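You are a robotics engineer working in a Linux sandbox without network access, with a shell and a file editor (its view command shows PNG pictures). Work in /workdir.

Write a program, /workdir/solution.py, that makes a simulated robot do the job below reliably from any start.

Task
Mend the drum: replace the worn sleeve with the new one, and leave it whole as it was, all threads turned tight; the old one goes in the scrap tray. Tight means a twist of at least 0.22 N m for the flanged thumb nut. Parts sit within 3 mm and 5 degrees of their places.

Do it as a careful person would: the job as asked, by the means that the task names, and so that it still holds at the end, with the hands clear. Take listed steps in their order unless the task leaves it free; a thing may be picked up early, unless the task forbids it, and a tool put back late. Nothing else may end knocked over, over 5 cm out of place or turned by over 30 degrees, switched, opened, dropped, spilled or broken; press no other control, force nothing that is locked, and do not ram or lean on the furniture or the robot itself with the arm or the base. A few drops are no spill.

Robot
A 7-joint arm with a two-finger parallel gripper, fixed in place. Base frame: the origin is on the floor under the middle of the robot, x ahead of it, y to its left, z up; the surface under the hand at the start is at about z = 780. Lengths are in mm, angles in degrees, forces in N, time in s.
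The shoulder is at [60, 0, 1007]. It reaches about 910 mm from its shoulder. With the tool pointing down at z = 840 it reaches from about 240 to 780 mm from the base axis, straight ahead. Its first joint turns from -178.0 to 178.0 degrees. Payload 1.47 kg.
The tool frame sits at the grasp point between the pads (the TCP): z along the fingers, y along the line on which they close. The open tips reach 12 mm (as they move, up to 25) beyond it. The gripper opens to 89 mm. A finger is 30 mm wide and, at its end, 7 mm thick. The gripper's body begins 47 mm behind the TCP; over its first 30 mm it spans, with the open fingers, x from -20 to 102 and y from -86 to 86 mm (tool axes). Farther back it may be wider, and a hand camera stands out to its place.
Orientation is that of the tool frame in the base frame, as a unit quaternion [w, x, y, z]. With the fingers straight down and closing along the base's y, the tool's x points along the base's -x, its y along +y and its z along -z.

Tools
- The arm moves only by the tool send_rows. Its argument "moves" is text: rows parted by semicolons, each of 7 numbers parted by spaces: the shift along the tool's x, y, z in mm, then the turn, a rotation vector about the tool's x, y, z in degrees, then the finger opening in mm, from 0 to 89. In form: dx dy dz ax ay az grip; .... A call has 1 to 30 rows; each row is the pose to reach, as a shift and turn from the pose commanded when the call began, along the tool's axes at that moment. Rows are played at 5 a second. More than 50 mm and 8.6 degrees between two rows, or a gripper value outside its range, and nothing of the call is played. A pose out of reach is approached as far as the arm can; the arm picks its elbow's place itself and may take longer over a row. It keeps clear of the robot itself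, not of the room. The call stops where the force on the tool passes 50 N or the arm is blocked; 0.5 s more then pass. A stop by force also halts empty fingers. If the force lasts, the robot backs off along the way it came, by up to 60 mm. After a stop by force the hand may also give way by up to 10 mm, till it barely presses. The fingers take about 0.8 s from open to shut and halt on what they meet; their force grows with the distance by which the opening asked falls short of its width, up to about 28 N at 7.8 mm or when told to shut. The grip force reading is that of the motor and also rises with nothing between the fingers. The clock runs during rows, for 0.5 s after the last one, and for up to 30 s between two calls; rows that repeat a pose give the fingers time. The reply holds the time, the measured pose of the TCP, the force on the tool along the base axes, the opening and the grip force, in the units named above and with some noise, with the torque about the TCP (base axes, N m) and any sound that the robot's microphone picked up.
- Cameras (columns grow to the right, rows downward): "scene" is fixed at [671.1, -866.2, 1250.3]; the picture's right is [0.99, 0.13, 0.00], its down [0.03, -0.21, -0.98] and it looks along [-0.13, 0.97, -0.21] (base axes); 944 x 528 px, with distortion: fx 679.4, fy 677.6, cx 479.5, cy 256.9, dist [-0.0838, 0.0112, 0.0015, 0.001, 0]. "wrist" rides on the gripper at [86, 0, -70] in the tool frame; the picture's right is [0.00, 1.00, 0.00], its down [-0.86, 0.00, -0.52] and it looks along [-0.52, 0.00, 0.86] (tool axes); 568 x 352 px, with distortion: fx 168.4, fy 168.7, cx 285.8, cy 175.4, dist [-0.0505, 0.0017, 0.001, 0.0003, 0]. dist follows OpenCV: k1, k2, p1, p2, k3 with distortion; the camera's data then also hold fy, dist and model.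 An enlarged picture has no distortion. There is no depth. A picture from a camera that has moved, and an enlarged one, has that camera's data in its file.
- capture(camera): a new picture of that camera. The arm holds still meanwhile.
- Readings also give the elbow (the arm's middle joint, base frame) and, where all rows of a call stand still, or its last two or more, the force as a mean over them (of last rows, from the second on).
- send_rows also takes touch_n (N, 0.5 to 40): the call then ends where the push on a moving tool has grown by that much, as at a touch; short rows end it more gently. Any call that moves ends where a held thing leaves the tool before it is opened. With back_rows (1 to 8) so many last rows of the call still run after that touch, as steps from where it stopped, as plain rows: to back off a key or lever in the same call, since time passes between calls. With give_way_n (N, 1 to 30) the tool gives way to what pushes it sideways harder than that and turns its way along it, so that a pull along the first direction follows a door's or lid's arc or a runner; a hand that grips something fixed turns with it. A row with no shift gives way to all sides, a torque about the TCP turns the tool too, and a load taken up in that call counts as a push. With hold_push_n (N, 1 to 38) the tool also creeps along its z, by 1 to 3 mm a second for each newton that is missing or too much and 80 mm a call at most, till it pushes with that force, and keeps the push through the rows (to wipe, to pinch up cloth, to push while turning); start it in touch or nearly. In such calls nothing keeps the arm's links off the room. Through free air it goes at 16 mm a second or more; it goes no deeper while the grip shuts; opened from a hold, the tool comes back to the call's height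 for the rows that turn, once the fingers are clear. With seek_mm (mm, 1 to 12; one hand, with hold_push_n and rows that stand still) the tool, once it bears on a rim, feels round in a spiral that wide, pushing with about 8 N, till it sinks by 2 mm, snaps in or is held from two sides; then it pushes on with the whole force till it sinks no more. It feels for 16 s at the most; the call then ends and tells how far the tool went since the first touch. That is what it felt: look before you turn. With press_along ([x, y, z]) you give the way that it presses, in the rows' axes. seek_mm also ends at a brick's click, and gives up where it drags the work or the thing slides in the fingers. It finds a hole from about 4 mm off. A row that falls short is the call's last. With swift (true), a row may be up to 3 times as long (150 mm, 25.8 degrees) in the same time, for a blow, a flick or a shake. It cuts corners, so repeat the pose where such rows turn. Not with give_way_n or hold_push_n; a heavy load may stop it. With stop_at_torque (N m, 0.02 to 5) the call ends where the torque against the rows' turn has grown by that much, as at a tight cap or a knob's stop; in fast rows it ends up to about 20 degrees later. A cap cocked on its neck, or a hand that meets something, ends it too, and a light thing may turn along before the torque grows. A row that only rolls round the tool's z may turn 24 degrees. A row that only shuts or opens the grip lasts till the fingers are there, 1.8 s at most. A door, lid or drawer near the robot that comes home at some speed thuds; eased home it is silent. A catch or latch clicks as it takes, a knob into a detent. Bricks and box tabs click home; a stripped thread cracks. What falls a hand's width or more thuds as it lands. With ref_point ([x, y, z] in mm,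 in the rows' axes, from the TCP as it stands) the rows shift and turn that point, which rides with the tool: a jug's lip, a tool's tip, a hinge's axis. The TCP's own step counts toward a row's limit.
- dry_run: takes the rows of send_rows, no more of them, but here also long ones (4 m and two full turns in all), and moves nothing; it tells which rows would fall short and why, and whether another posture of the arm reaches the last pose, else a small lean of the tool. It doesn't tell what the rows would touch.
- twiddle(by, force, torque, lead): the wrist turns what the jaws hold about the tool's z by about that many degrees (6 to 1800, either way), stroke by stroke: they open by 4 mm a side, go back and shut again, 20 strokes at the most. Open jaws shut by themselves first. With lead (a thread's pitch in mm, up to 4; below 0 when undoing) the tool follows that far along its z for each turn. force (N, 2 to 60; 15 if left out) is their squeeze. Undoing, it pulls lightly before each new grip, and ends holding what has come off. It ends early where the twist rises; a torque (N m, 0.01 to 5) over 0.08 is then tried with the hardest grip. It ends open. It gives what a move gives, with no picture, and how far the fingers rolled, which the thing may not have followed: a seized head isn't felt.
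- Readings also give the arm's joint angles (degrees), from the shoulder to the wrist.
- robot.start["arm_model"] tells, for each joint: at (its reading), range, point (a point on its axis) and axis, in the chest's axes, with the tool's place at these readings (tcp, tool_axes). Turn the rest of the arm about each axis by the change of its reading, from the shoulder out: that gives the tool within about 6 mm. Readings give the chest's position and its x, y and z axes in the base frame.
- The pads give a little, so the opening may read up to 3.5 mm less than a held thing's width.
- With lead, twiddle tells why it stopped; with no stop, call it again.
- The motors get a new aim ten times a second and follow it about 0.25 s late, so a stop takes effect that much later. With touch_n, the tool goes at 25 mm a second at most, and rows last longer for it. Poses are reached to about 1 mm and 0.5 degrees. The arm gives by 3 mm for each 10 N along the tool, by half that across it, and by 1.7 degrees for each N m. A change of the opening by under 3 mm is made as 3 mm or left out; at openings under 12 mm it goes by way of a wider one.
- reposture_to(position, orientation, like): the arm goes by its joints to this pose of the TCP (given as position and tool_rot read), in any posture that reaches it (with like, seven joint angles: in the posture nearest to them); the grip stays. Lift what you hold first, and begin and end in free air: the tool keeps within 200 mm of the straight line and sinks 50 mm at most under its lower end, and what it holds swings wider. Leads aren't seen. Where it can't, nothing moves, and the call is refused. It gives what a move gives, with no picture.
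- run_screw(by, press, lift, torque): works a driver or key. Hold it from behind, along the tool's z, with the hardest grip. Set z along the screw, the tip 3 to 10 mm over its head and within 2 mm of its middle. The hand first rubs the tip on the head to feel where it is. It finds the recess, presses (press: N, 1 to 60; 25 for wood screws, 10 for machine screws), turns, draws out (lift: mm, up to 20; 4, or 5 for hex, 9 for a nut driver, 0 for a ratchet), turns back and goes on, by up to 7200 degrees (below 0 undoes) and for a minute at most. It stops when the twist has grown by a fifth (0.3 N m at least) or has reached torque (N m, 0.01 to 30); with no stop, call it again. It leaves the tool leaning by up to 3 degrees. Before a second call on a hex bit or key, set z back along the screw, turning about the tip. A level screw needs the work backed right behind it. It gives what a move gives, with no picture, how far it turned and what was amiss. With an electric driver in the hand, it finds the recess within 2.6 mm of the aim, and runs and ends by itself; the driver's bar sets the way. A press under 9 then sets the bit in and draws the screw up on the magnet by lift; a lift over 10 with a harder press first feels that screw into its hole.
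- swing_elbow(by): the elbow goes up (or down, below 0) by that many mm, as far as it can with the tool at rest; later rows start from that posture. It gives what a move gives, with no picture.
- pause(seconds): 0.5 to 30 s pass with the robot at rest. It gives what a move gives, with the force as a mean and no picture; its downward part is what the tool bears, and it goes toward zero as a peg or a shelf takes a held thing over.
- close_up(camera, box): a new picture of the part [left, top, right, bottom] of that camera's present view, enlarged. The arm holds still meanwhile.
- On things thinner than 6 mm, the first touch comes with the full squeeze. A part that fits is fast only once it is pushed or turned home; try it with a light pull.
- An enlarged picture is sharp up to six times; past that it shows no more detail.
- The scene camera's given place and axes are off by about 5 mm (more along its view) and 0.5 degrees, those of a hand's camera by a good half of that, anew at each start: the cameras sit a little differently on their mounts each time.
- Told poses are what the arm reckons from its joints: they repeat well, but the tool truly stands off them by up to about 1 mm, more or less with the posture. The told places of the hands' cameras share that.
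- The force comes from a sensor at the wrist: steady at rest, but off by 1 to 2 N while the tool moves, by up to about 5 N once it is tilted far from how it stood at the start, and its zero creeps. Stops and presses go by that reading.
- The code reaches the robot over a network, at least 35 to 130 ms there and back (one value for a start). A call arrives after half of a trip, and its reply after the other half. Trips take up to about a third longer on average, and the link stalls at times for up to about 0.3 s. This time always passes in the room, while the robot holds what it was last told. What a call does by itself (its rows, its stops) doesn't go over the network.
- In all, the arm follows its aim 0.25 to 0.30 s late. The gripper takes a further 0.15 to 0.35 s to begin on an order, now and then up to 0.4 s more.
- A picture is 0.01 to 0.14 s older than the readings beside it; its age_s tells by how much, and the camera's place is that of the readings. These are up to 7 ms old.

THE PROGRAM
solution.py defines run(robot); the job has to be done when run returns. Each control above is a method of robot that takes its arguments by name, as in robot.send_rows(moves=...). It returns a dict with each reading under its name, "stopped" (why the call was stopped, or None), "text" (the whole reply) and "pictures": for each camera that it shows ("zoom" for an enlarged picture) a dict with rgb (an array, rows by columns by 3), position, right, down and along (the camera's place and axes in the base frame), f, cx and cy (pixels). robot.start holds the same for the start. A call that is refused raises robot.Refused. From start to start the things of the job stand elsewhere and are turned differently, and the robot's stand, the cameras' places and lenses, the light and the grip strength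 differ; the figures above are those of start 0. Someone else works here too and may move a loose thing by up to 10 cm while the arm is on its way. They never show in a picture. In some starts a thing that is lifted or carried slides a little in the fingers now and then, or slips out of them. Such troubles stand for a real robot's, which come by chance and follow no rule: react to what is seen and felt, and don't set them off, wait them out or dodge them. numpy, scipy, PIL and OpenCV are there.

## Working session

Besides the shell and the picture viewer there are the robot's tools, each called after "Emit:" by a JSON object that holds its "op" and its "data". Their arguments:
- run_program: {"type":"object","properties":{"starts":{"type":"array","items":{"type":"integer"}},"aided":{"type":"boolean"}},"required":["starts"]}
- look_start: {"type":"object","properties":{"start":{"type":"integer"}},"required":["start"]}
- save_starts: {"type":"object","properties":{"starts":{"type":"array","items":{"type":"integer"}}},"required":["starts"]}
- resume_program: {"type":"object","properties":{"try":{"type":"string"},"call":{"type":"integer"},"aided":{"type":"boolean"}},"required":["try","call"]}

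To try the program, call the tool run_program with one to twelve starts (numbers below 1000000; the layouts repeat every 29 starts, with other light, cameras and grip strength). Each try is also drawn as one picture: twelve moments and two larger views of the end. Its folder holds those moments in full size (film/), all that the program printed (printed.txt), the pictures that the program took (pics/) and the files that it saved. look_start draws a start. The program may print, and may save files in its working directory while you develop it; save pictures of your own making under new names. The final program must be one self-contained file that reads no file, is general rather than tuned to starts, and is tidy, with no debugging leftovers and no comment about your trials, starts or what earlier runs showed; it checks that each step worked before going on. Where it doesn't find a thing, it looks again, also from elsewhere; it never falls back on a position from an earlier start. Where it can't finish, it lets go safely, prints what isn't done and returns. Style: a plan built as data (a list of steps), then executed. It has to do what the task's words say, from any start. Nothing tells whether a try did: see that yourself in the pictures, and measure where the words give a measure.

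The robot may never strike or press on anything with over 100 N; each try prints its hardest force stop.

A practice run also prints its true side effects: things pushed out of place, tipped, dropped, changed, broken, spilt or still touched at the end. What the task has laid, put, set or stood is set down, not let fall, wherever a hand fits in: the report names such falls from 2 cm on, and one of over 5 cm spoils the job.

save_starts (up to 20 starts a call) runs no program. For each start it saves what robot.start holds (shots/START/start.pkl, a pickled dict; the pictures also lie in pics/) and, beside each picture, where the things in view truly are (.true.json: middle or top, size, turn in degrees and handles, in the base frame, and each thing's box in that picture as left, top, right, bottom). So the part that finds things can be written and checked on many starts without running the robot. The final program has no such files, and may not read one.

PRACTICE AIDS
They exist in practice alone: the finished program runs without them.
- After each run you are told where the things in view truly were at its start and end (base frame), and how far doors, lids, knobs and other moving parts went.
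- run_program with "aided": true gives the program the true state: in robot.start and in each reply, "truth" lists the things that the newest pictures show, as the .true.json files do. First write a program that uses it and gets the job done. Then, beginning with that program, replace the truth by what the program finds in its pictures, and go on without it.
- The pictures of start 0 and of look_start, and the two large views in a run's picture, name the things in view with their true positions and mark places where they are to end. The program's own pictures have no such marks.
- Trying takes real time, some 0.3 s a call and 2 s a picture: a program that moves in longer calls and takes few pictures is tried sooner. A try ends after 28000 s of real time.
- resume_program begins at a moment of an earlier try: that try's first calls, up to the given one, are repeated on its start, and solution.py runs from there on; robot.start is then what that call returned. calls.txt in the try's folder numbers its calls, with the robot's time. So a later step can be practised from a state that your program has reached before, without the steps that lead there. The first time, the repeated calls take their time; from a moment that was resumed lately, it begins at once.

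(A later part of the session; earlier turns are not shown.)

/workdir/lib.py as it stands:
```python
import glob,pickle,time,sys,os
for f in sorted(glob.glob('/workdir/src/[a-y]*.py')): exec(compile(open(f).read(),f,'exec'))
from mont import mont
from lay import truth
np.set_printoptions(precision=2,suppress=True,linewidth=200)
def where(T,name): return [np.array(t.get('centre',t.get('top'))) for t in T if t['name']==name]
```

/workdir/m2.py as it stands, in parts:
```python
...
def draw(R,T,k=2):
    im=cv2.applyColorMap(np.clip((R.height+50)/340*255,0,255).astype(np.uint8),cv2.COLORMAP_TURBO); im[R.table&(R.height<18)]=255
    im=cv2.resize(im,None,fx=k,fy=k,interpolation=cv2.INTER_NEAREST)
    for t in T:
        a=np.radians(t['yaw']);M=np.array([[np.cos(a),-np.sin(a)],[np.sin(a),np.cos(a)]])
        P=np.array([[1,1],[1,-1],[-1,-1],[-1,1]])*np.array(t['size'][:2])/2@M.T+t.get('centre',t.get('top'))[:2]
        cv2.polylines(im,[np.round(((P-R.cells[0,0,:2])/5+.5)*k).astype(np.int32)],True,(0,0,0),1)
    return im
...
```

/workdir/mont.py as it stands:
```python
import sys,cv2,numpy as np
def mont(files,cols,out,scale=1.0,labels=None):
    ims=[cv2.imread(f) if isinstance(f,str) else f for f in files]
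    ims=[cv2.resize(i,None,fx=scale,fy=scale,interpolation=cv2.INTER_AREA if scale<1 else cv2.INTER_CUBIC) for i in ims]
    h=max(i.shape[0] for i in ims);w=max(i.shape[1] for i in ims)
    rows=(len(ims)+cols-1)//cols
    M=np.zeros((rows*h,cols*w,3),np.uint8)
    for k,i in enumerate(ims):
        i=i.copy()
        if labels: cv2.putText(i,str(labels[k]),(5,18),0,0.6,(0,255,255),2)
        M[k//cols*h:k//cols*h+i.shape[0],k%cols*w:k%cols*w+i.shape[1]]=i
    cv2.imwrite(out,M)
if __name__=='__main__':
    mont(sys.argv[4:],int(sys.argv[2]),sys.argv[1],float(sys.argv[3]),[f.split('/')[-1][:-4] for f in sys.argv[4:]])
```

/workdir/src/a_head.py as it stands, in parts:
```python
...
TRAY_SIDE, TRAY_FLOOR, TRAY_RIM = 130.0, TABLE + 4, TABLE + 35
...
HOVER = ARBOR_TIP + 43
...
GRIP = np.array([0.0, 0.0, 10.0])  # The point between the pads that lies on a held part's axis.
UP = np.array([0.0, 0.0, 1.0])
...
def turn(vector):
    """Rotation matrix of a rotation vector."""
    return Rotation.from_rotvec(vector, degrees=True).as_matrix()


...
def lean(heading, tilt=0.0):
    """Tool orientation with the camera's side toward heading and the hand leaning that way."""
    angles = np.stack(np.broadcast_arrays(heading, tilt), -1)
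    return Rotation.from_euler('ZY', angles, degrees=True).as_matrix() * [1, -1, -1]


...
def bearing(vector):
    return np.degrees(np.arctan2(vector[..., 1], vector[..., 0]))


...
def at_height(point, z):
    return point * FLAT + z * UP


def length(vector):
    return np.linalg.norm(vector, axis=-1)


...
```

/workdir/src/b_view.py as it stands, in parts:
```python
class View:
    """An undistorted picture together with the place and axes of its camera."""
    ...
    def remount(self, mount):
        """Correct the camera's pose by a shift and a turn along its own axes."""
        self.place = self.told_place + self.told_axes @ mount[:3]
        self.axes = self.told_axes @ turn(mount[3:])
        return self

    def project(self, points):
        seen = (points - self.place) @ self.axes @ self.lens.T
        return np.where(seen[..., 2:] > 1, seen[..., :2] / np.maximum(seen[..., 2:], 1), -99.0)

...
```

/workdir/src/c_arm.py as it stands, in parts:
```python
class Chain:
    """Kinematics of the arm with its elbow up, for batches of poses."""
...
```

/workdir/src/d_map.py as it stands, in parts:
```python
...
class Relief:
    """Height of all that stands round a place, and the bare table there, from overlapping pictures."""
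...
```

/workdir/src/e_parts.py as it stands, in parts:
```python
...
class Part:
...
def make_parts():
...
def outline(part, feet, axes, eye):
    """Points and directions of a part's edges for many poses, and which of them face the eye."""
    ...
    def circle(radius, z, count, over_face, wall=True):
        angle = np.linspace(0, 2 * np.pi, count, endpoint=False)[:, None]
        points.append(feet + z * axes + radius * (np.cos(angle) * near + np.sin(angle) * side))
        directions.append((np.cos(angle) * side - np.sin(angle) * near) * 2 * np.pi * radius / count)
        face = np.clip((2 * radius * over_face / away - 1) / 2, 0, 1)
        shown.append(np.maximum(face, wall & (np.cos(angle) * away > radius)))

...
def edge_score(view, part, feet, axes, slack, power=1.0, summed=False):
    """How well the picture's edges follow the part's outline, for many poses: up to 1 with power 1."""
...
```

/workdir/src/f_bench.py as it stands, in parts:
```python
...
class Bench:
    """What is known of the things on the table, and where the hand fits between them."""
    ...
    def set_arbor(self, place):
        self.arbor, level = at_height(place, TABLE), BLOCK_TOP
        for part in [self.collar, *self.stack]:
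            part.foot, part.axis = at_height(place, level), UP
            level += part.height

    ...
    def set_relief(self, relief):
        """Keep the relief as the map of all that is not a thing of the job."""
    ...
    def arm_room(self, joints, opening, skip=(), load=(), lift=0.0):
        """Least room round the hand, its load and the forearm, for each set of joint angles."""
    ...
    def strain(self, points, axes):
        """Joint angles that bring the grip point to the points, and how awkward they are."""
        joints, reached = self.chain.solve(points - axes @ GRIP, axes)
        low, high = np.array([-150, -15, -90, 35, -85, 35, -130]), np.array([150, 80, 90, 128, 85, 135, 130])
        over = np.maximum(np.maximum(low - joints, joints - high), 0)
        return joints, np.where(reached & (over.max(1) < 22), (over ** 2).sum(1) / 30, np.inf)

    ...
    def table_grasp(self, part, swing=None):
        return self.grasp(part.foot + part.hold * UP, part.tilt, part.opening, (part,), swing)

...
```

View /workdir/runs/010_start11/film.png

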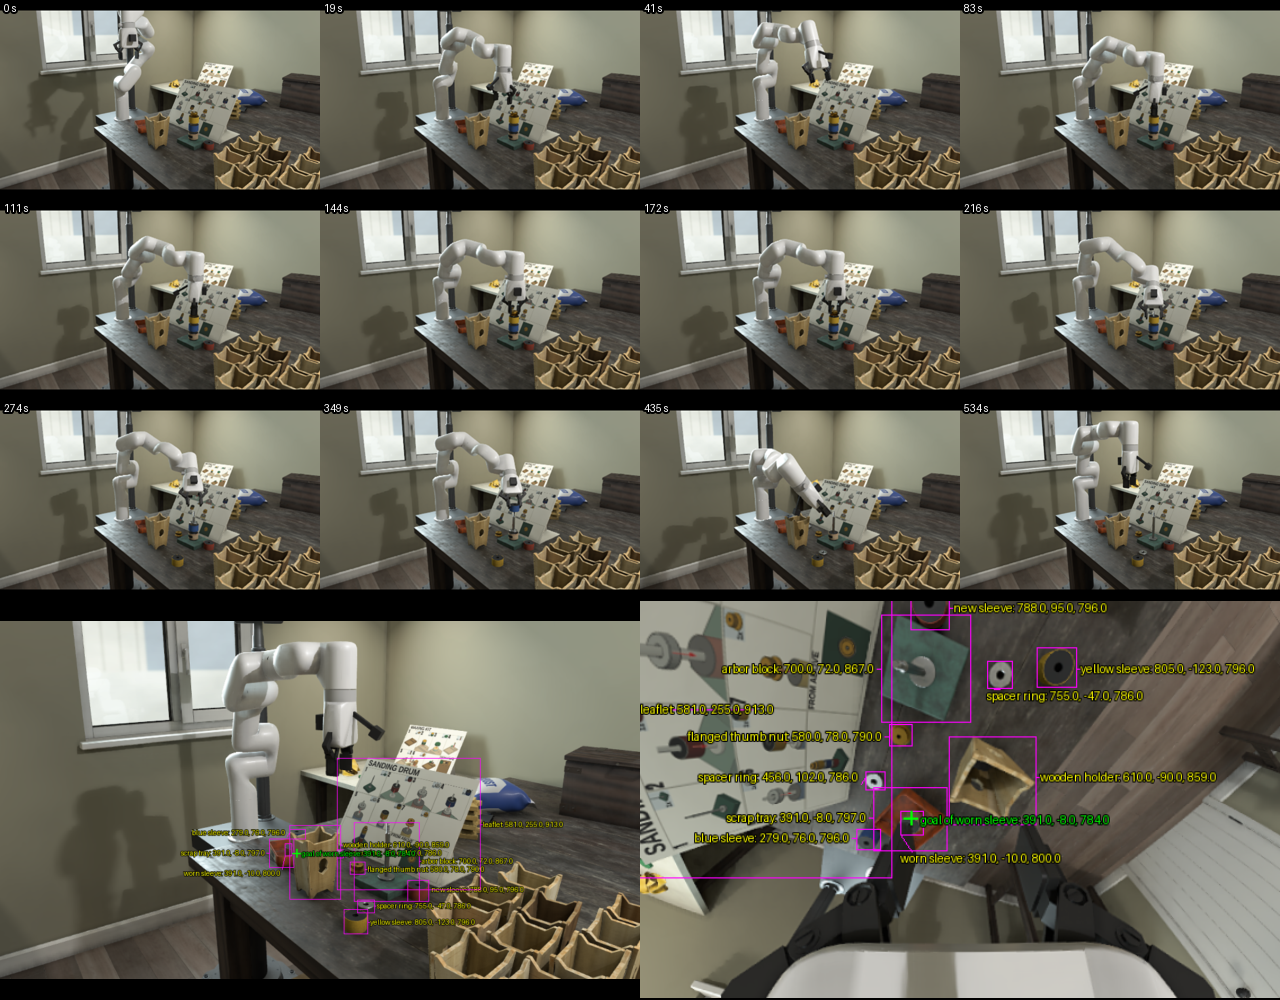

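```bash
cd /workdir && cat > rb.py <<'E'
from lib import *
from m2 import draw
def load(run):
    D=pickle.load(open(f'runs/{run}/shots.pkl','rb'))
    T={}
    for s in D['shots']:
        for t in s['truth'] or []: T[(t['name'],tuple(t.get('centre',t.get('top'))))]=t
    return D,list(T.values())
def view(D,k):
    s=D['shots'][k]; return View(s['pic']).remount(s['mount'])
def bench(D,T):
    B=Bench(Chain(D['start'])); tr={t['name']:t for t in T[::-1]}
    B.set_arbor(where(T,'arbor block')[0]); B.block_turn=tr['arbor block']['yaw']
    n=[k for k in tr if k.startswith('scrap')][0]
    B.tray=at_height(where(T,n)[0],TRAY_RIM); B.tray_turn=tr[n]['yaw']
    N=B.parts['new sleeve']; N.foot=where(T,'new sleeve')[0]-16*UP; N.axis=UP
    R=Relief.__new__(Relief); R.__dict__=D['relief']; B.set_relief(R)
    return B
E
cat > t1.py <<'E'
from rb import *
D,T=load('010_start11'); B=bench(D,T); N=B.parts['new sleeve']
print(B.block_turn,N.foot)
for tilt in (0,20,40,55):
  sw=np.arange(-180,180,15); pt=np.tile(N.foot+28*UP,(len(sw),1)); ax=lean(bearing(pt[0]-B.chain.shoulder)+sw,tilt)
  j,s=B.strain(pt,ax); s2=B.strain(at_height(pt,HOVER),ax)[1]; r=B.arm_room(j,N.opening,(N,))
  print(tilt,' '.join('%d:%s/%s/%d'%(a,'%.0f'%b,'%.0f'%c,d) for a,b,c,d in zip(sw,s,s2,r)))
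print(B.table_grasp(N))
mont([draw(B.relief,T,4)],1,'v/a.png',1)
E
python3 t1.py; grep -E "TROUBLE|>lay_aside|>scrap|>fit|>set_down|<see_hold|<slide|PIC.*hand" runs/010_start7/log.txt | grep -v "arbor block" | cut -c1-170
```

```text
3.0 [788.  95. 780.]
0 -180:inf/inf/0 -165:inf/inf/0 -150:inf/inf/0 -135:inf/inf/0 -120:inf/inf/0 -105:inf/inf/0 -90:inf/inf/0 -75:inf/inf/0 -60:inf/inf/0 -45:inf/inf/0 -30:inf/inf/0 -15:inf/inf/0 0:inf/inf/0 15:inf/inf/0 30:inf/inf/0 45:inf/inf/0 60:inf/inf/0 75:inf/inf/0 90:inf/inf/0 105:inf/inf/0 120:inf/inf/0 135:inf/inf/0 150:inf/inf/0 165:inf/inf/0
20 -180:inf/inf/0 -165:inf/inf/0 -150:1/6/0 -135:0/0/0 -120:0/inf/0 -105:0/inf/0 -90:inf/inf/0 -75:inf/inf/0 -60:inf/inf/0 -45:inf/inf/0 -30:inf/inf/0 -15:inf/inf/0 0:inf/inf/0 15:inf/inf/0 30:inf/inf/0 45:inf/inf/0 60:inf/inf/0 75:inf/inf/0 90:inf/inf/0 105:0/inf/0 120:0/inf/0 135:0/0/0 150:1/6/0 165:inf/inf/0
40 -180:inf/inf/-2 -165:inf/10/-1 -150:5/0/0 -135:0/0/0 -120:0/0/0 -105:0/inf/0 -90:inf/inf/0 -75:inf/inf/0 -60:inf/inf/0 -45:inf/inf/0 -30:inf/inf/0 -15:inf/inf/0 0:inf/inf/0 15:inf/inf/0 30:inf/inf/0 45:inf/inf/0 60:inf/inf/0 75:inf/inf/-14 90:inf/inf/-31 105:0/inf/-17 120:0/0/-3 135:0/0/0 150:5/0/0 165:inf/10/0
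55 -180:inf/inf/0 -165:inf/inf/0 -150:9/1/-21 -135:0/0/-17 -120:0/0/-24 -105:0/3/-15 -90:inf/inf/-16 -75:inf/inf/0 -60:inf/inf/0 -45:inf/inf/0 -30:inf/inf/0 -15:inf/inf/0 0:inf/inf/0 15:inf/inf/0 30:inf/inf/0 45:inf/inf/0 60:inf/inf/-30 75:inf/inf/-48 90:inf/inf/-48 105:0/3/-48 120:0/0/-38 135:0/0/-23 150:9/1/0 165:inf/inf/0
None
  39.7 #45 >lay_aside nut
 164.5 #94      PIC 24 zoom flanged thumb nut [535.0, -33.0, 953.0] tilt0 hand[-0.7 0.3 21.3]
 164.5 #94     <see_hold ([14.8 0.0 28.2] [-0.17 0.00 -0.99] 0.64)
 167.1 #95  >set_down G([639.8 -127.7 801.0] h108 room67 c-34) table
 169.8 #97     PIC 25 zoom flanged thumb nut [640.0, -128.0, 985.0] tilt0 hand[-0.1 0.2 21.2]
 169.8 #97    <see_hold ([0.0 0.3 31.0] [0.00 0.00 -1.00] 0.75)
 169.8 #97   <slide ([-14.8 0.0 2.8] -9.50)
 185.9 #102 >lay_aside yellow sleeve
 211.9 #119      PIC 27 zoom yellow sleeve [535.0, -33.0, 914.0] tilt0 hand[8.4 -0.0 19.9]
 211.9 #119     <see_hold ([17.4 -0.2 32.4] [-0.64 0.00 -0.77] 0.83)
 216.1 #120  >set_down G([389.8 -77.7 808.0] h-33 room47 c-30) table
 221.1 #122     PIC 28 zoom yellow sleeve [390.0, -78.0, 984.0] tilt0 hand[8.6 -0.2 19.7]
 221.1 #122    <see_hold ([17.3 -0.5 33.0] [-0.63 0.00 -0.78] 0.87)
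 221.1 #122   <slide ([0.00 0.00 0.00] 0.00)
 235.8 #127 >lay_aside upper ring
 257.1 #141      PIC 30 zoom spacer ring [535.0, -33.0, 892.0] tilt1 hand[11.1 -0.7 22.8]
 257.1 #141     <see_hold ([13.2 -0.3 28.5] [-0.64 0.00 -0.77] 0.66)
 261.9 #142  >set_down G([814.8 -102.7 802.0] h-148 room51 c-26) table
 265.3 #144     PIC 31 zoom spacer ring [815.0, -103.0, 979.0] tilt1 hand[9.8 -0.0 22.4]
 265.3 #144    <see_hold ([12.5 -0.2 26.5] [-0.59 0.00 -0.80] 0.76)
 265.3 #144   <slide ([-0.7 0.0 -2.0] -3.00)
 280.7 #149 >lay_aside blue sleeve
 302.1 #164      PIC 33 zoom blue sleeve [535.0, -33.0, 870.0] tilt0 hand[7.9 -0.5 19.1]
 302.1 #164     <see_hold ([16.7 0.0 31.7] [-0.63 0.00 -0.78] 0.75)
 308.5 #166  >set_down G([564.8 -177.7 808.0] h61 room40 c-24) table
 319.0 #169     PIC 34 zoom blue sleeve [565.0, -177.0, 984.0] tilt0 hand[8.1 0.2 18.6]
 319.0 #169    <see_hold ([16.2 -0.5 32.5] [-0.62 0.00 -0.78] 0.88)
 319.0 #169   <slide ([0.00 0.00 0.00] 0.00)
 334.0 #174 >lay_aside lower ring
 356.9 #189     <see_hold ([12.5 0.0 27.8] [-0.64 0.00 -0.77] 0.63)
 364.4 #191  >set_down G([714.8 -202.7 802.0] h103 room49 c-25) table
 371.6 #194     PIC 37 zoom spacer ring [715.0, -204.0, 979.0] tilt0 hand[9.8 0.4 22.7]
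 371.6 #194    <see_hold ([14.0 -0.3 26.0] [-0.64 0.00 -0.77] 0.82)
 371.6 #194   <slide ([1.5 -0.0 -1.8] 0.00)
 387.0 #199 >scrap worn sleeve
 406.9 #211      PIC 39 zoom worn sleeve [535.0, -33.0, 826.0] tilt0 hand[8.1 0.6 19.5]
 406.9 #211     <see_hold ([16.6 -0.7 32.9] [-0.63 0.00 -0.78] 0.43)
 418.0 #215  >set_down G([570.8 303.3 812.0] h-64 room25 c24) scrap tray
 422.9 #217     PIC 41 zoom worn sleeve [570.0, 303.0, 982.0] tilt0 hand[8.9 -0.0 19.8]
 422.9 #217    <see_hold ([16.9 -0.2 32.8] [-0.62 0.00 -0.78] 0.91)
 422.9 #217   <slide ([0.00 0.00 0.00] 0.00)
 437.4 #222 >fit new sleeve
 448.0 #226    PIC 42 zoom new sleeve [591.0, -13.0, 820.0] tilt0 hand[53.6 1.2 74.3]
 465.0 #239      PIC 43 zoom new sleeve [592.0, -13.0, 820.0] tilt0 hand[7.7 0.2 20.1]
 465.0 #239     <see_hold ([16.0 -0.5 34.1] [-0.63 0.00 -0.78] 0.87)
 477.9 #244     PIC 45 zoom new sleeve [535.0, -32.0, 983.0] tilt0 hand[7.9 0.3 20.4]
 477.9 #244    <see_hold ([15.7 -0.3 30.4] [-0.56 0.00 -0.83] 0.73)
 477.9 #244   <slide ([-0.3 0.0 -3.8] -5.00)
 477.9 #244   >set_down G([564.8 147.3 808.0] h-64 room32 c-25) table
 482.0 #246      PIC 46 zoom new sleeve [564.0, 148.0, 984.0] tilt0 hand[7.4 -0.1 20.2]
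 482.0 #246     <see_hold ([17.0 -0.2 32.4] [-0.63 0.00 -0.78] 0.88)
 482.0 #246    <slide ([1.0 0.0 -1.7] 0.00)
 497.0 #251   TROUBLE the new sleeve has to be gripped anew
 497.0 #251 >fit new sleeve
 505.7 #256    PIC 47 zoom new sleeve [565.0, 148.0, 796.0] tilt0 hand[52.6 -0.3 75.4]
 519.0 #266      PIC 48 zoom new sleeve [565.0, 148.0, 796.0] tilt0 hand[8.0 -0.0 19.1]
 519.0 #266     <see_hold ([18.2 -0.3 30.5] [-0.63 0.00 -0.78] 0.82)
 524.1 #270     PIC 50 zoom new sleeve [535.0, -33.0, 983.0] tilt0 hand[8.2 -0.5 19.4]
 524.1 #270    <see_hold ([17.2 -0.5 31.5] [-0.63 0.00 -0.78] 0.84)
 524.1 #270   <slide ([-1.00 -0.00 1.00] 0.00)
 554.8 #289 >fit lower ring
 569.6 #295    PIC 51 zoom spacer ring [715.0, -203.0, 786.0] tilt0 hand[58.4 -0.3 84.1]
 584.3 #306      PIC 52 zoom spacer ring [715.0, -203.0, 786.0] tilt0 hand[10.4 -0.2 22.1]
 584.3 #306     <see_hold ([12.7 -0.5 28.0] [-0.64 0.00 -0.77] 0.83)
 599.6 #312     PIC 54 zoom spacer ring [534.0, -32.0, 979.0] tilt1 hand[9.9 0.2 22.5]
 599.6 #312    <see_hold ([13.7 -0.2 26.0] [-0.64 0.00 -0.77] 0.84)
 599.6 #312   <slide ([1.0 0.0 -2.0] 0.00)
 621.3 #324 >fit blue sleeve
 638.0 #330    PIC 55 zoom blue sleeve [565.0, -177.0, 796.0] tilt0 hand[54.3 -0.4 74.2]
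 654.9 #343      PIC 56 zoom blue sleeve [565.0, -177.0, 796.0] tilt0 hand[8.1 0.5 19.9]
 654.9 #343     <see_hold ([16.5 0.0 33.4] [-0.63 0.00 -0.78] 0.86)
 667.4 #348     PIC 58 zoom blue sleeve [534.0, -32.0, 983.0] tilt1 hand[7.2 -0.2 20.0]
 667.4 #348    <see_hold ([15.7 -0.3 29.7] [-0.56 0.00 -0.83] 0.71)
 667.4 #348   <slide ([-0.8 -0.0 -3.8] -5.00)
 667.4 #348   >set_down G([564.8 147.3 808.0] h-64 room32 c-25) table
 671.4 #350      PIC 59 zoom blue sleeve [563.0, 149.0, 982.0] tilt0 hand[7.6 0.4 20.0]
 671.4 #350     <see_hold ([17.1 -0.2 32.0] [-0.64 0.00 -0.77] 0.90)
 671.4 #350    <slide ([0.6 -0.0 -1.4] 0.50)
 686.2 #355   TROUBLE the blue sleeve has to be gripped anew
 686.2 #355 >fit blue sleeve
 695.0 #360    PIC 60 zoom blue sleeve [564.0, 148.0, 796.0] tilt0 hand[51.8 0.1 76.2]
 709.4 #371      PIC 61 zoom blue sleeve [565.0, 148.0, 796.0] tilt0 hand[7.9 -0.5 18.8]
 709.4 #371     <see_hold ([16.2 -0.3 29.8] [-0.58 0.00 -0.81] 0.74)
 714.3 #375     PIC 63 zoom blue sleeve [534.0, -31.0, 985.0] tilt0 hand[6.7 0.5 19.3]
 714.3 #375    <see_hold ([15.5 -0.2 29.0] [-0.57 0.00 -0.82] 0.72)
 714.3 #375   <slide ([0.00 0.00 0.00] 0.00)
 760.1 #404 >fit upper ring
 770.3 #409    PIC 64 zoom spacer ring [814.0, -103.0, 786.0] tilt0 hand[59.8 0.7 82.6]
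 787.3 #422      PIC 65 zoom spacer ring [815.0, -103.0, 786.0] tilt1 hand[9.4 0.1 23.6]
 787.3 #422     <see_hold ([14.7 -1.0 17.6] [-0.44 0.00 -0.90] 0.65)
 793.6 #426     PIC 67 zoom spacer ring [536.0, -29.0, 979.0] tilt1 hand[8.4 -0.7 23.6]
 793.6 #426    <see_hold ([11.8 -0.8 28.0] [-0.64 0.00 -0.77] 0.83)
 793.6 #426   <slide ([-2.9 0.0 10.3] 13.50)
 793.6 #426   >set_down G([814.8 -102.7 802.0] h-148 room51 c-26) table
 798.0 #428      PIC 68 zoom spacer ring [817.0, -101.0, 979.0] tilt1 hand[8.6 -0.1 23.8]
 798.0 #428     <see_hold ([10.2 0.3 29.8] [-0.64 0.00 -0.77] 0.80)
 798.0 #428    <slide ([-4.5 0.0 12.1] 13.50)
 810.7 #431    TROUBLE the upper ring found no ground at the table
 810.7 #431 >fit upper ring
 815.9 #435     PIC 70 zoom spacer ring [535.0, -30.0, 979.0] tilt1 hand[8.5 0.1 23.7]
 815.9 #435    <see_hold ([12.5 -0.5 27.5] [-0.64 0.00 -0.77] 0.81)
 815.9 #435   <slide ([-2.2 0.0 9.8] 13.50)
 815.9 #435   >set_down G([814.8 -102.7 802.0] h-148 room51 c-26) table
 820.2 #437      PIC 71 zoom spacer ring [816.0, -101.0, 979.0] tilt3 hand[8.9 0.0 23.2]
 820.2 #437     <see_hold ([12.1 0.0 28.2] [-0.68 0.00 -0.73] 0.82)
 820.2 #437    <slide ([-2.6 0.0 10.6] 17.00)
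 833.1 #440    TROUBLE the upper ring found no ground at the table
 833.1 #440 >fit upper ring
 838.4 #444     PIC 73 zoom spacer ring [535.0, -31.0, 979.0] tilt3 hand[9.1 -0.7 23.1]
 838.4 #444    <see_hold ([12.4 -0.3 28.3] [-0.68 0.00 -0.74] 0.83)
 838.4 #444   <slide ([-2.3 0.0 10.6] 16.50)
 838.4 #444   >set_down G([814.8 -102.7 802.0] h-148 room51 c-26) table
 843.3 #446      PIC 74 zoom spacer ring [816.0, -101.0, 980.0] tilt3 hand[8.6 -0.4 23.4]
 843.3 #446     <see_hold ([10.7 0.0 28.5] [-0.64 0.00 -0.77] 0.78)
 843.3 #446    <slide ([-4.0 0.0 10.8] 14.00)
 860.3 #451   TROUBLE the upper ring has to be gripped anew
 860.3 #451 >fit upper ring
 869.3 #456    PIC 75 zoom spacer ring [816.0, -102.0, 786.0] tilt0 hand[67.2 0.3 76.5]
 886.5 #469      PIC 76 zoom spacer ring [817.0, -101.0, 786.0] tilt1 hand[8.4 -0.2 23.9]
 886.5 #469     <see_hold ([14.3 -0.3 19.9] [-0.50 0.00 -0.87] 0.67)
 892.5 #473     PIC 78 zoom spacer ring [534.0, -32.0, 980.0] tilt4 hand[9.3 -0.3 23.6]
 892.5 #473    <see_hold ([10.6 -0.8 30.0] [-0.69 0.00 -0.73] 0.85)
 892.5 #473   <slide ([-3.7 -0.0 10.2] 13.50)
 892.5 #473   >set_down G([814.8 -102.7 802.0] h-148 room51 c-26) table
 896.9 #475      PIC 79 zoom spacer ring [817.0, -101.0, 980.0] tilt4 hand[8.3 -0.1 24.0]
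 896.9 #475     <see_hold ([10.9 0.0 29.5] [-0.69 0.00 -0.72] 0.82)
 896.9 #475    <slide ([-3.4 0.0 9.6] 14.00)
 913.7 #480   TROUBLE the upper ring has to be gripped anew
 913.7 #480 >fit upper ring
 922.6 #485    PIC 80 zoom spacer ring [817.0, -102.0, 786.0] tilt0 hand[65.3 -0.4 77.6]
 942.9 #498    TROUBLE the fingers did not get the upper ring
```

View /workdir/v/a.png

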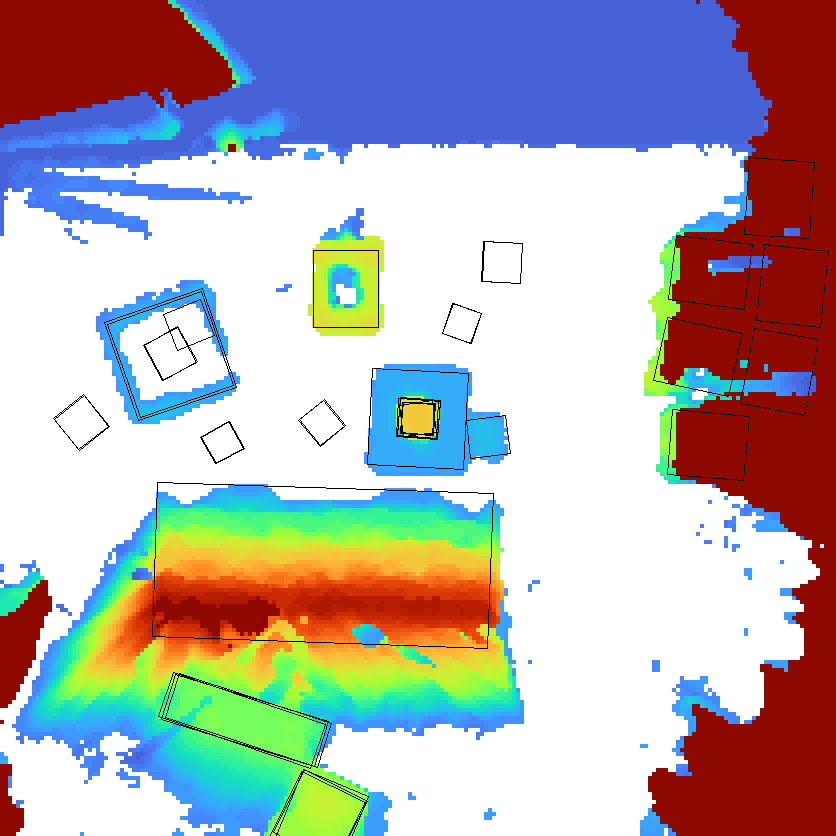

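```bash
cd /workdir && cat mont.py; cat e1.py | head -20; sed -n '/^ 913.7/,$p' runs/010_start7/log.txt | cut -c1-150 | head -50; cat > t2.py <<'E'
from rb import *
D,T=load('010_start7')
ims=[view(D,k).rgb[...,::-1] for k in (25,28,45,46,58,59,31,67,71,78,65,80)]
print([i.shape for i in ims])
mont([cv2.resize(i,(400,330)) for i in ims],4,'v/a.png',1)
E
python3 t2.py
```

```text
import sys,cv2,numpy as np
def mont(files,cols,out,scale=1.0,labels=None):
    ims=[cv2.imread(f) if isinstance(f,str) else f for f in files]
    ims=[cv2.resize(i,None,fx=scale,fy=scale,interpolation=cv2.INTER_AREA if scale<1 else cv2.INTER_CUBIC) for i in ims]
    h=max(i.shape[0] for i in ims);w=max(i.shape[1] for i in ims)
    rows=(len(ims)+cols-1)//cols
    M=np.zeros((rows*h,cols*w,3),np.uint8)
    for k,i in enumerate(ims):
        i=i.copy()
        if labels: cv2.putText(i,str(labels[k]),(5,18),0,0.6,(0,255,255),2)
        M[k//cols*h:k//cols*h+i.shape[0],k%cols*w:k%cols*w+i.shape[1]]=i
    cv2.imwrite(out,M)
if __name__=='__main__':
    mont(sys.argv[4:],int(sys.argv[2]),sys.argv[1],float(sys.argv[3]),[f.split('/')[-1][:-4] for f in sys.argv[4:]])
from lib import *
P=make_parts()
def overlay(v,part,foot,axis=UP,im=None):
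    im=v.rgb[...,::-1].copy() if im is None else im
    p,d,s=outline(part,foot[None],axis,v.place)
    for q in v.project(p[s>0.3]): cv2.circle(im,np.round(q*8).astype(int).tolist(),10,(255,0,255),-1,cv2.LINE_AA,3)
    return im
def calibrate(obs,c):
    def res(x):
        return np.concatenate([(v.remount(x[2:]).project(np.array([x[0],x[1],z]))-px)*length(v.place-[*c[:2],z])/v.lens[0,0]/0.3 for v,px,z in obs]+[x[2:5]/3,x[5:]/0.3])
    r=optimize.least_squares(res,[*c[:2],0,0,0,0,0,0],loss='soft_l1')
    return r.x,res(r.x)[:-6].reshape(-1,2)*0.3
if __name__=='__main__':
  ims=[]
  for f in sorted(glob.glob('runs/00[89]_*/survey.pkl')):
    D=pickle.load(open(f,'rb')); c=where(D['start']['truth'],'arbor block')[0]
    V=[View(v['pic']) for v in D['views'] if v['tag'] in('high','cal','lean')]
    o=[]
    for n,z in (('nut',930),('yellow sleeve',898)):
        obs=[];sc=[]
 913.7 #480     . send 9 [808.8 -105.0 1003.9] F [-0.9 0.9 -1.2] T-0.13 w54.0 j3=-8 
 913.7 #480   TROUBLE the upper ring has to be gripped anew
 913.7 #480 >fit upper ring
 913.7 #480  >fetch upper ring
 913.7 #480   >pick_up upper ring
 913.7 #480    >hover G([822.3 -98.0 802.0] h-142 room53 c12) upper ring
 915.3 #481     . send 4 [816.3 -100.8 1003.7] F [-0.80 0.60 -1.00] T-0.11 w54.0 j3=-7 
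 920.1 #482    . send 21 touch=6 [816.4 -101.5 901.9] F [-1.0 0.8 -1.1] T-0.14 w54.0 j3=-4 
 921.4 #483    . send 3 touch=6 [816.8 -101.5 887.3] F [-1.0 0.5 -1.2] T-0.12 w54.0 j3=-4 
 922.6 #484    . send 3 [816.8 -101.6 887.4] F [-1.0 0.6 -1.2] T-0.12 w54.0 j3=-4 
 922.6 #485    PIC 80 zoom spacer ring [817.0, -102.0, 786.0] tilt0 hand[65.3 -0.4 77.6]
 922.6 #485    >sight_part . upper ring [822.3 -98.0 780.0] 20
 922.6 #485     <locate upper ring ([815.6 -102.4 780.0] 0.86)
 922.6 #485    <sight_part upper ring [815.6 -102.4 780.0]
 923.7 #486    . send 1 [810.3 -105.2 887.5] F [-0.70 0.70 -1.00] T-0.11 w54.0 j3=-3 
 927.0 #487    . send 13 touch=6 [809.6 -106.5 826.0] F [-0.9 0.5 -1.3] T-0.10 w54.0 j3=-1 
 928.2 #488    . send 3 [809.5 -106.2 826.0] F [-0.9 0.5 -1.3] T-0.12 w54.0 j3=-1 
 929.4 #489    . send 3 [810.9 -106.0 825.0] F [-0.8 0.5 -1.1] T-0.10 w54.0 j3=-1 
 930.8 #490    . send 3 [810.2 -107.1 826.4] F [-0.8 0.4 -1.4] T-0.09 w54.0 j3=-1 
 932.0 #491    . send 3 [810.9 -106.2 825.0] F [-1.0 0.6 -1.2] T-0.14 w54.0 j3=-1 
 933.5 #492    . send 4 touch=6 [810.9 -106.1 808.8] F [-0.9 0.5 -1.2] T-0.11 w54.0 j3=-1 
 934.8 #493    . send 3 [810.9 -106.1 809.2] F [-1.0 0.5 -1.2] T-0.12 w54.0 j3=-1 
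 936.0 #494    . send 3 [810.9 -106.1 809.1] F [-1.1 0.6 -1.2] T-0.12 w54.0 j3=-1 
 937.2 #495    . send 3 [810.0 -107.0 810.3] F [-1.0 0.6 -1.1] T-0.13 w54.0 j3=-1 
 939.2 #496    . send 3 [809.8 -105.5 807.9] F [-0.9 0.5 -1.1] T-0.13 w54.0 j3=-1 
 941.5 #497    . send 1 [810.0 -105.5 808.9] F [-1.2 0.6 -1.3] T-0.14 w25.9 j3=-1 
 942.9 #498    . send 1 [810.1 -105.5 809.2] F [-1.1 0.5 -1.2] T-0.11 w54.0 j3=-1 
 942.9 #498    TROUBLE the fingers did not get the upper ring
 942.9 #498 >withdraw
 945.3 #499  . send 9 [810.4 -105.4 1002.3] F [-0.9 0.4 -1.4] T-0.10 w54.0 j3=-6 
 946.7 #500  . send 3 [721.9 -92.0 1094.6] F [-1.1 0.6 -1.0] T-0.12 w54.0 j3=-8 
 946.7 #500 mount [0.2 2.2 -4.5 -0.1 0.1 -0.1] cpu 63.16
[(351, 568, 3), (351, 568, 3), (351, 568, 3), (351, 568, 3), (351, 568, 3), (351, 568, 3), (351, 568, 3), (351, 568, 3), (351, 568, 3), (351, 568, 3), (351, 568, 3), (351, 568, 3)]
```

View /workdir/v/a.png

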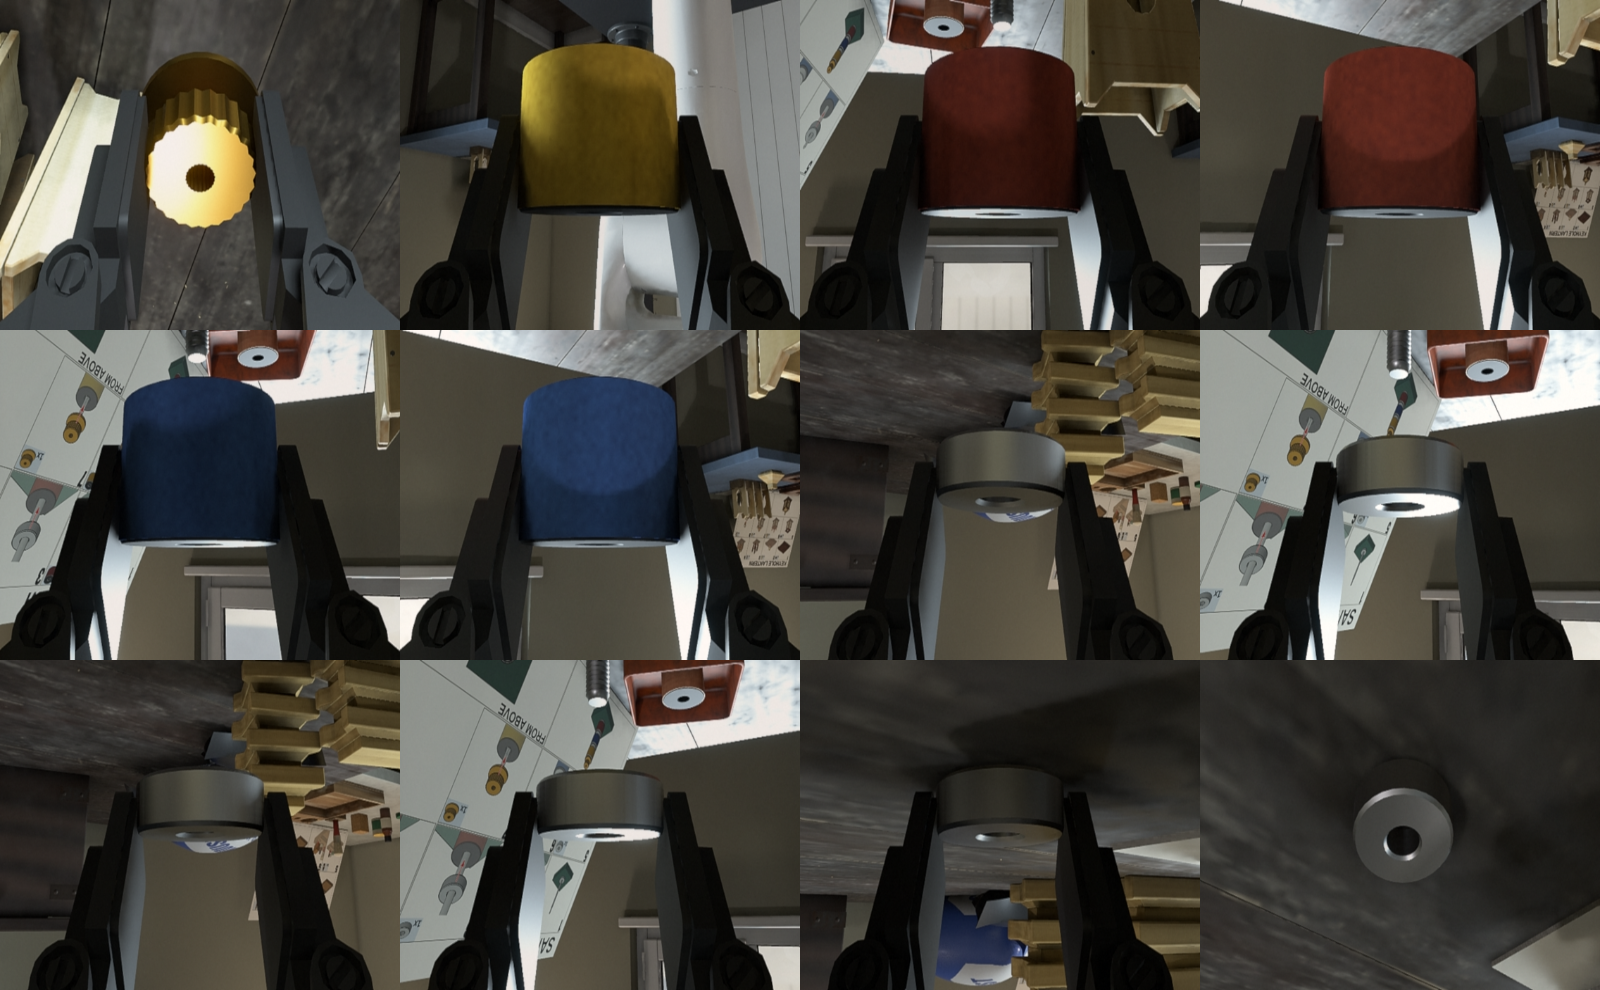

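View /workdir/runs/010_start7/film.png

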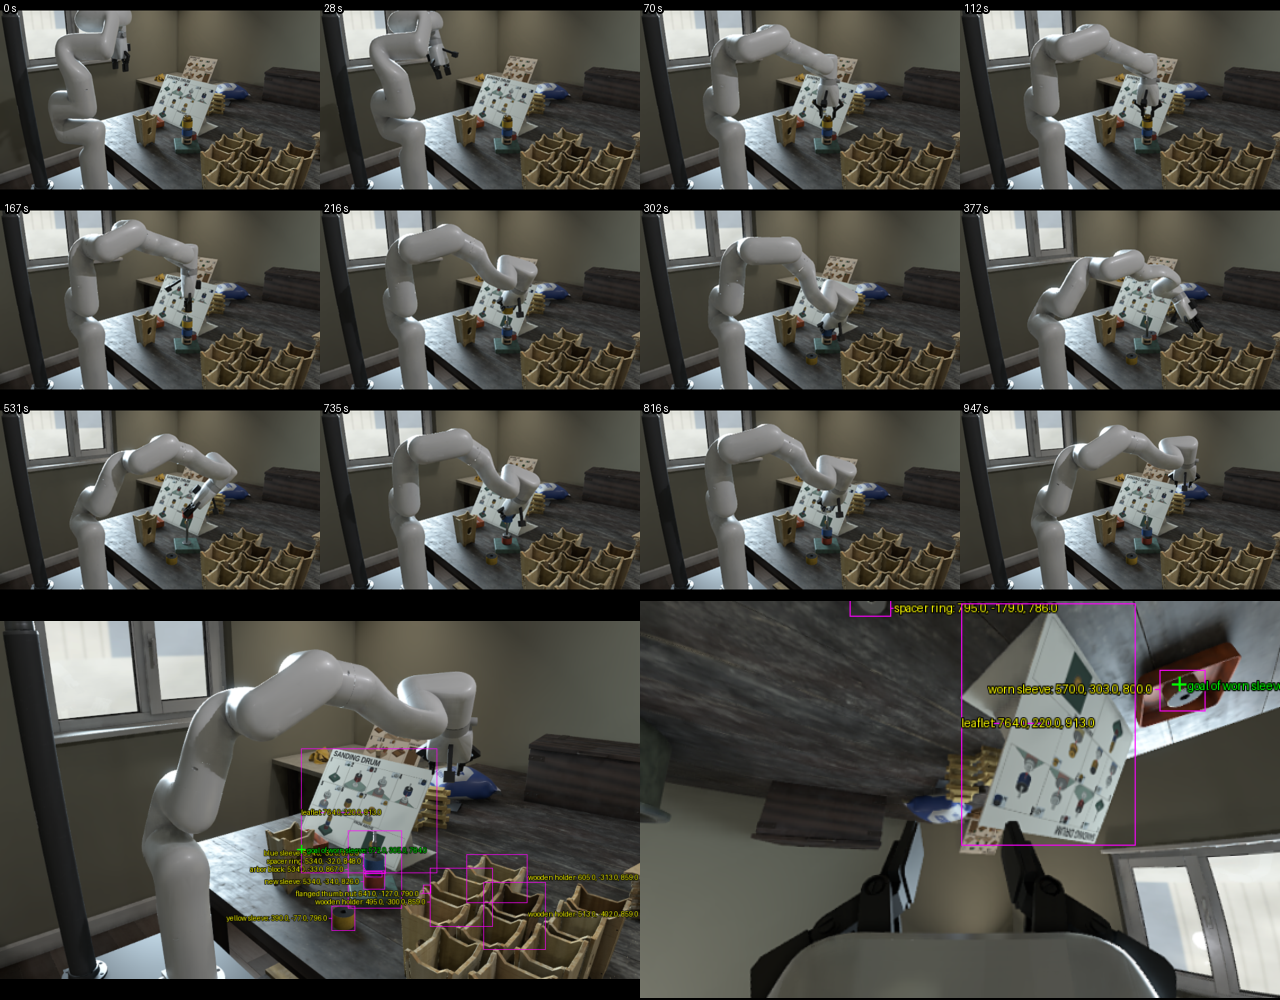

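```bash
cd /workdir && cat e3.py; ls runs | tr '\n' ' '; python3 -c "
import pickle
D=pickle.load(open('runs/010_start7/shots.pkl','rb'))
print([t for t in D['shots'][71]['truth'] if 'ring' in t['name']]); p=D['shots'][71]['pic']; print({k:v for k,v in p.items() if k!='rgb'})"
```

```text
from e1 import *
ims=[]
names={'yellow sleeve':'yellow sleeve','spacer ring':'upper ring','blue sleeve':'blue sleeve','worn sleeve':'worn sleeve','new sleeve':'new sleeve','nut':'nut'}
for s in (0,):
    D=pickle.load(open(f'runs/007_start{s}/shots.pkl','rb')); c=np.array([596,297,0.]); Y=P['yellow sleeve']
    V=[View(d['pic']) for d in D[:3]+D[6:7]]
    for it in range(4):
        obs=[]
        for v in V:
            ft,sc=locate(v,Y,at_height(c,898),14); top=ft+Y.height*UP*.7; obs.append((v,v.project(top),top[2]))
        x,r=calibrate(obs,c)
    x[2:]=[2.3,4.0,3.0,-.05,-.1,.1]
    for d in D:
        w,_,n=d['tag'].partition(' ')
        if n not in names: continue
        v=View(d['pic']).remount(x[2:]); part=P[names[n]]; R=Rotation.from_quat(np.roll(d['rot'],-1)).as_matrix(); p=np.array(d['pos'])
        t=min(where(d['truth'],'flanged thumb nut' if n=='nut' else n),key=lambda t:length((t-p)*[1,1,.3]))
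        if w=='before':
            ft,sc=locate(v,part,at_height(t,780),25); print('  ',d['tag'],(ft-t)[:2],'%.2f'%sc); ax=UP
        elif w=='thread' or d['tag']=='held worn sleeve':
            ft,ax,sc=locate_in_hand(v,part,p,R); ft=p+R@ft; ax=R@ax
            print('  ',d['tag'],ft+ax*part.height/2-t,np.degrees(ax[:2]),'%.2f'%sc)
        else: continue
        if s==0: ims.append(overlay(v,part,ft,ax)[:,130:440])
mont(ims,5,'v/a.jpg')
003_start0 004_start0 005_start0 006_start0 006_start1 006_start2 006_start3 006_start4 006_start5 007_start0 007_start29 007_start58 008_start0 008_start1 008_start10 008_start11 008_start2 008_start3 008_start4 008_start5 008_start6 008_start7 008_start8 008_start9 009_start12 009_start13 009_start14 009_start15 009_start16 009_start17 009_start18 009_start19 009_start20 009_start21 009_start22 009_start23 010_start11 010_start7 [{'name': 'spacer ring', 'centre': [534.0, -32.0, 848.0], 'size': [40.0, 38.0, 12.0], 'yaw': -127.0, 'tilt': 0, 'foot_top_z': [842.0, 854.0]}, {'name': 'spacer ring', 'centre': [816.0, -101.0, 979.0], 'size': [40.0, 38.0, 12.0], 'yaw': -76.0, 'tilt': 3, 'foot_top_z': [972.0, 986.0]}]
{'position': array([ 714.9, -164.9, 1000. ]), 'right': array([-5.301e-01,  8.480e-01, -8.000e-04]), 'down': array([0.2749, 0.1726, 0.9459]), 'along': array([ 0.8021,  0.5012, -0.3246]), 'f': 561.9, 'cx': 283.3, 'cy': 81.6, 'age_s': 0.035}
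```

```bash
cd /workdir && cat > h1.py <<'E'
from rb import *
from e1 import overlay
def data(runs):
    out=[]
    for r in runs:
        D,T=load(r)
        for k,s in enumerate(D['shots']):
            if s['tag'].endswith('see_hold') and s['truth']:
                n={'nut':'flanged thumb nut','upper ring':'spacer ring','lower ring':'spacer ring'}.get(s['held'],s['held'])
                c=[t for t in s['truth'] if t['name']==n and length(np.array(t['centre'])-s['place'])<50]
                if c: out.append((r[4:]+'/%d'%k,view(D,k),s['held'],s['place'],s['axes'],c[0],'slide' in s['tag']))
    return out
def fit(view,part,place,axes,power,summed,prior):
    pose=np.zeros(4); frame=lean(0,part.tilt)
    for spans,counts,slack in (((10,0,12,24),(11,1,25,13),0.5),((2,1,1,4),(9,5,7,9),0.3),((0.6,0.2,0.3,1.5),(7,3,5,7),0.2)):
        poses=pose+list(itertools.product(*(np.linspace(-s,s,n) for s,n in zip(spans,counts))))
        directions=turn(np.outer(poses[:,3],[0,1,0]))@UP@frame
        feet=GRIP+(poses[:,:3]-(part.hold-part.height/2)*UP)@frame-part.height/2*directions
        sc=edge_score(view,part,place+feet@axes.T,directions@axes.T,slack,power,summed)
        sc=sc*(1-prior*length(poses/[10,99,10,20]))
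        b=sc.argmax(); pose,foot,axis=poses[b],feet[b],directions[b]
    return foot,axis,edge_score(view,part,(place+axes@foot)[None],axes@axis,0.4)[0],pose
if __name__=='__main__':
  X=data(['010_start7','010_start11'])
  for label,steps,power,summed,prior in (('p1',None,1,False,0.1),('p1 cham',((24.8,0,30.8),(23.9,31.9,32)),1,False,0.1),('p.8 cham',((24.8,0,30.8),(23.9,31.9,32)),.8,False,0.1)):
    P=make_parts(); E={}; t0=time.time()
    for n,p in P.items():
        if steps and 'sleeve' in n: p.steps=steps
    for tag,v,n,pl,ax,t,air in X:
        p=P[n]; f,a,sc,pose=fit(v,p,pl,ax,power,summed,prior)
        e=(pl+ax@(f+a*p.height/2)-t['centre'])@turn(bearing(ax[:,0])*UP)
        E.setdefault((n.split()[-1],air),[]).append([*e,pose[3],sc])
    print(label,'%.1f s each'%((time.time()-t0)/len(X)))
    for k,e in sorted(E.items()): e=np.array(e); print('  ',k,len(e),'mean',e.mean(0),'sd',e.std(0),'max',np.abs(e-np.median(e,0)).max(0))
E
python3 h1.py
```

```text
p1 0.5 s each
   ('nut', False) 2 mean [ 0.39 -0.07  1.29  1.75  0.71] sd [0.19 0.33 0.77 0.25 0.  ] max [0.19 0.33 0.77 0.25 0.  ]
   ('nut', True) 2 mean [ 0.44 -0.14  0.28  1.    0.73] sd [0.09 0.06 0.07 0.5  0.02] max [0.09 0.06 0.07 0.5  0.02]
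   ('ring', False) 7 mean [-3.71  0.01 -1.66 -5.36  0.83] sd [2.22 0.25 1.43 3.41 0.02] max [4.72 0.54 2.72 7.   0.07]
   ('ring', True) 13 mean [-1.47  0.19 -0.22 -3.23  0.86] sd [1.32 0.43 1.16 3.42 0.02] max [2.5  0.88 2.56 7.   0.04]
   ('sleeve', False) 10 mean [-1.61  0.25 -0.18 -1.55  0.84] sd [1.03 0.6  0.72 1.01 0.12] max [1.93 1.4  1.78 2.   0.4 ]
   ('sleeve', True) 12 mean [-0.72  0.22  0.16 -1.42  0.89] sd [0.95 0.35 0.77 1.58 0.03] max [2.18 0.94 1.45 4.5  0.07]
p1 cham 0.4 s each
   ('nut', False) 2 mean [ 0.39 -0.07  1.29  1.75  0.71] sd [0.19 0.33 0.77 0.25 0.  ] max [0.19 0.33 0.77 0.25 0.  ]
   ('nut', True) 2 mean [ 0.44 -0.14  0.28  1.    0.73] sd [0.09 0.06 0.07 0.5  0.02] max [0.09 0.06 0.07 0.5  0.02]
   ('ring', False) 7 mean [-3.71  0.01 -1.66 -5.36  0.83] sd [2.22 0.25 1.43 3.41 0.02] max [4.72 0.54 2.72 7.   0.07]
   ('ring', True) 13 mean [-1.47  0.19 -0.22 -3.23  0.86] sd [1.32 0.43 1.16 3.42 0.02] max [2.5  0.88 2.56 7.   0.04]
   ('sleeve', False) 10 mean [-0.42  0.33  0.68 -1.35  0.82] sd [0.28 0.37 0.45 1.07 0.09] max [0.4  0.87 0.84 2.5  0.3 ]
   ('sleeve', True) 12 mean [-0.44  0.22  0.81 -0.67  0.89] sd [0.69 0.47 0.5  1.07 0.02] max [1.57 1.14 1.14 2.   0.03]
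p.8 cham 0.5 s each
   ('nut', False) 2 mean [ 0.04 -0.07  0.7   1.25  0.71] sd [0.34 0.33 0.58 0.25 0.  ] max [0.34 0.33 0.58 0.25 0.  ]
   ('nut', True) 2 mean [ 0.23 -0.14 -0.02  0.75  0.73] sd [0.09 0.06 0.07 0.75 0.02] max [0.09 0.06 0.07 0.75 0.02]
   ('ring', False) 7 mean [-2.76  0.11 -1.48 -5.36  0.81] sd [1.21 0.27 0.91 2.33 0.01] max [1.93 0.65 1.88 6.   0.03]
   ('ring', True) 13 mean [-0.49  0.19  0.23 -2.19  0.84] sd [1.3  0.33 0.99 2.67 0.02] max [2.69 0.65 2.57 7.   0.03]
   ('sleeve', False) 10 mean [-0.23  0.34  0.46 -2.35  0.8 ] sd [0.67 0.41 0.35 1.23 0.09] max [1.05 0.79 0.66 2.   0.28]
   ('sleeve', True) 12 mean [-0.06  0.14  0.56 -1.67  0.87] sd [1.16 0.39 0.59 1.33 0.04] max [3.27 1.1  1.43 2.   0.15]
```

```bash
cd /workdir && cat > t3.py <<'E'
from h1 import *
X=data(['010_start7','010_start11']); P=make_parts(); ims=[]
for n,p in P.items():
    if 'sleeve' in n: p.steps=((24.8,0,30.8),(23.9,31.9,32))
for tag,v,n,pl,ax,t,air in X:
    if tag in ('start7/31','start7/37','start7/67','start7/78','start7/46','start7/79') or (tag.startswith('start11') and 'ring' in n and air):
        p=P[n]; f,a,sc,pose=fit(v,p,pl,ax,1,False,0.1); print(tag,pose,t['tilt'],sc)
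        c=v.project(pl+ax@(f+a*p.height/2)).astype(int); y0=c[1]-75 if 'ring' in n else c[1]-30
        im=cv2.resize((255*(v.rgb[y0:y0+150,c[0]-110:c[0]+110,::-1]/255)**.6).astype(np.uint8),None,fx=3,fy=3,interpolation=cv2.INTER_CUBIC)
        q,d,s=outline(p,(pl+ax@f)[None],ax@a,v.place)
        for q in v.project(q[s>0.3]): cv2.circle(im,np.round((q-[c[0]-110,y0]+.5)*3).astype(int).tolist(),2,(255,0,255),-1)
        ims.append(im)
mont(ims[:6],2,'v/a.png',1)
E
python3 t3.py
```

```text
start7/31 [-1.1   0.2   0.15 -0.5 ] 1 0.8318501536663385
start7/37 [-0.7   0.3   0.52  0.  ] 0 0.8464569629211767
start7/46 [-1.3   0.   -0.18 -0.5 ] 0 0.8905825766895862
start7/67 [-3.4   1.    0.48  0.  ] 1 0.8405486144551663
start7/78 [-2.9  0.8  0.  -4.5] 4 0.8433951452227577
start7/79 [-5.1   0.2  -0.82 -7.  ] 4 0.8673181585482916
start11/31 [-1.4  -0.5   1.63 -0.5 ] 1 0.876340663876632
start11/37 [-1.5   0.    1.33  0.  ] 0 0.8763990858137117
```

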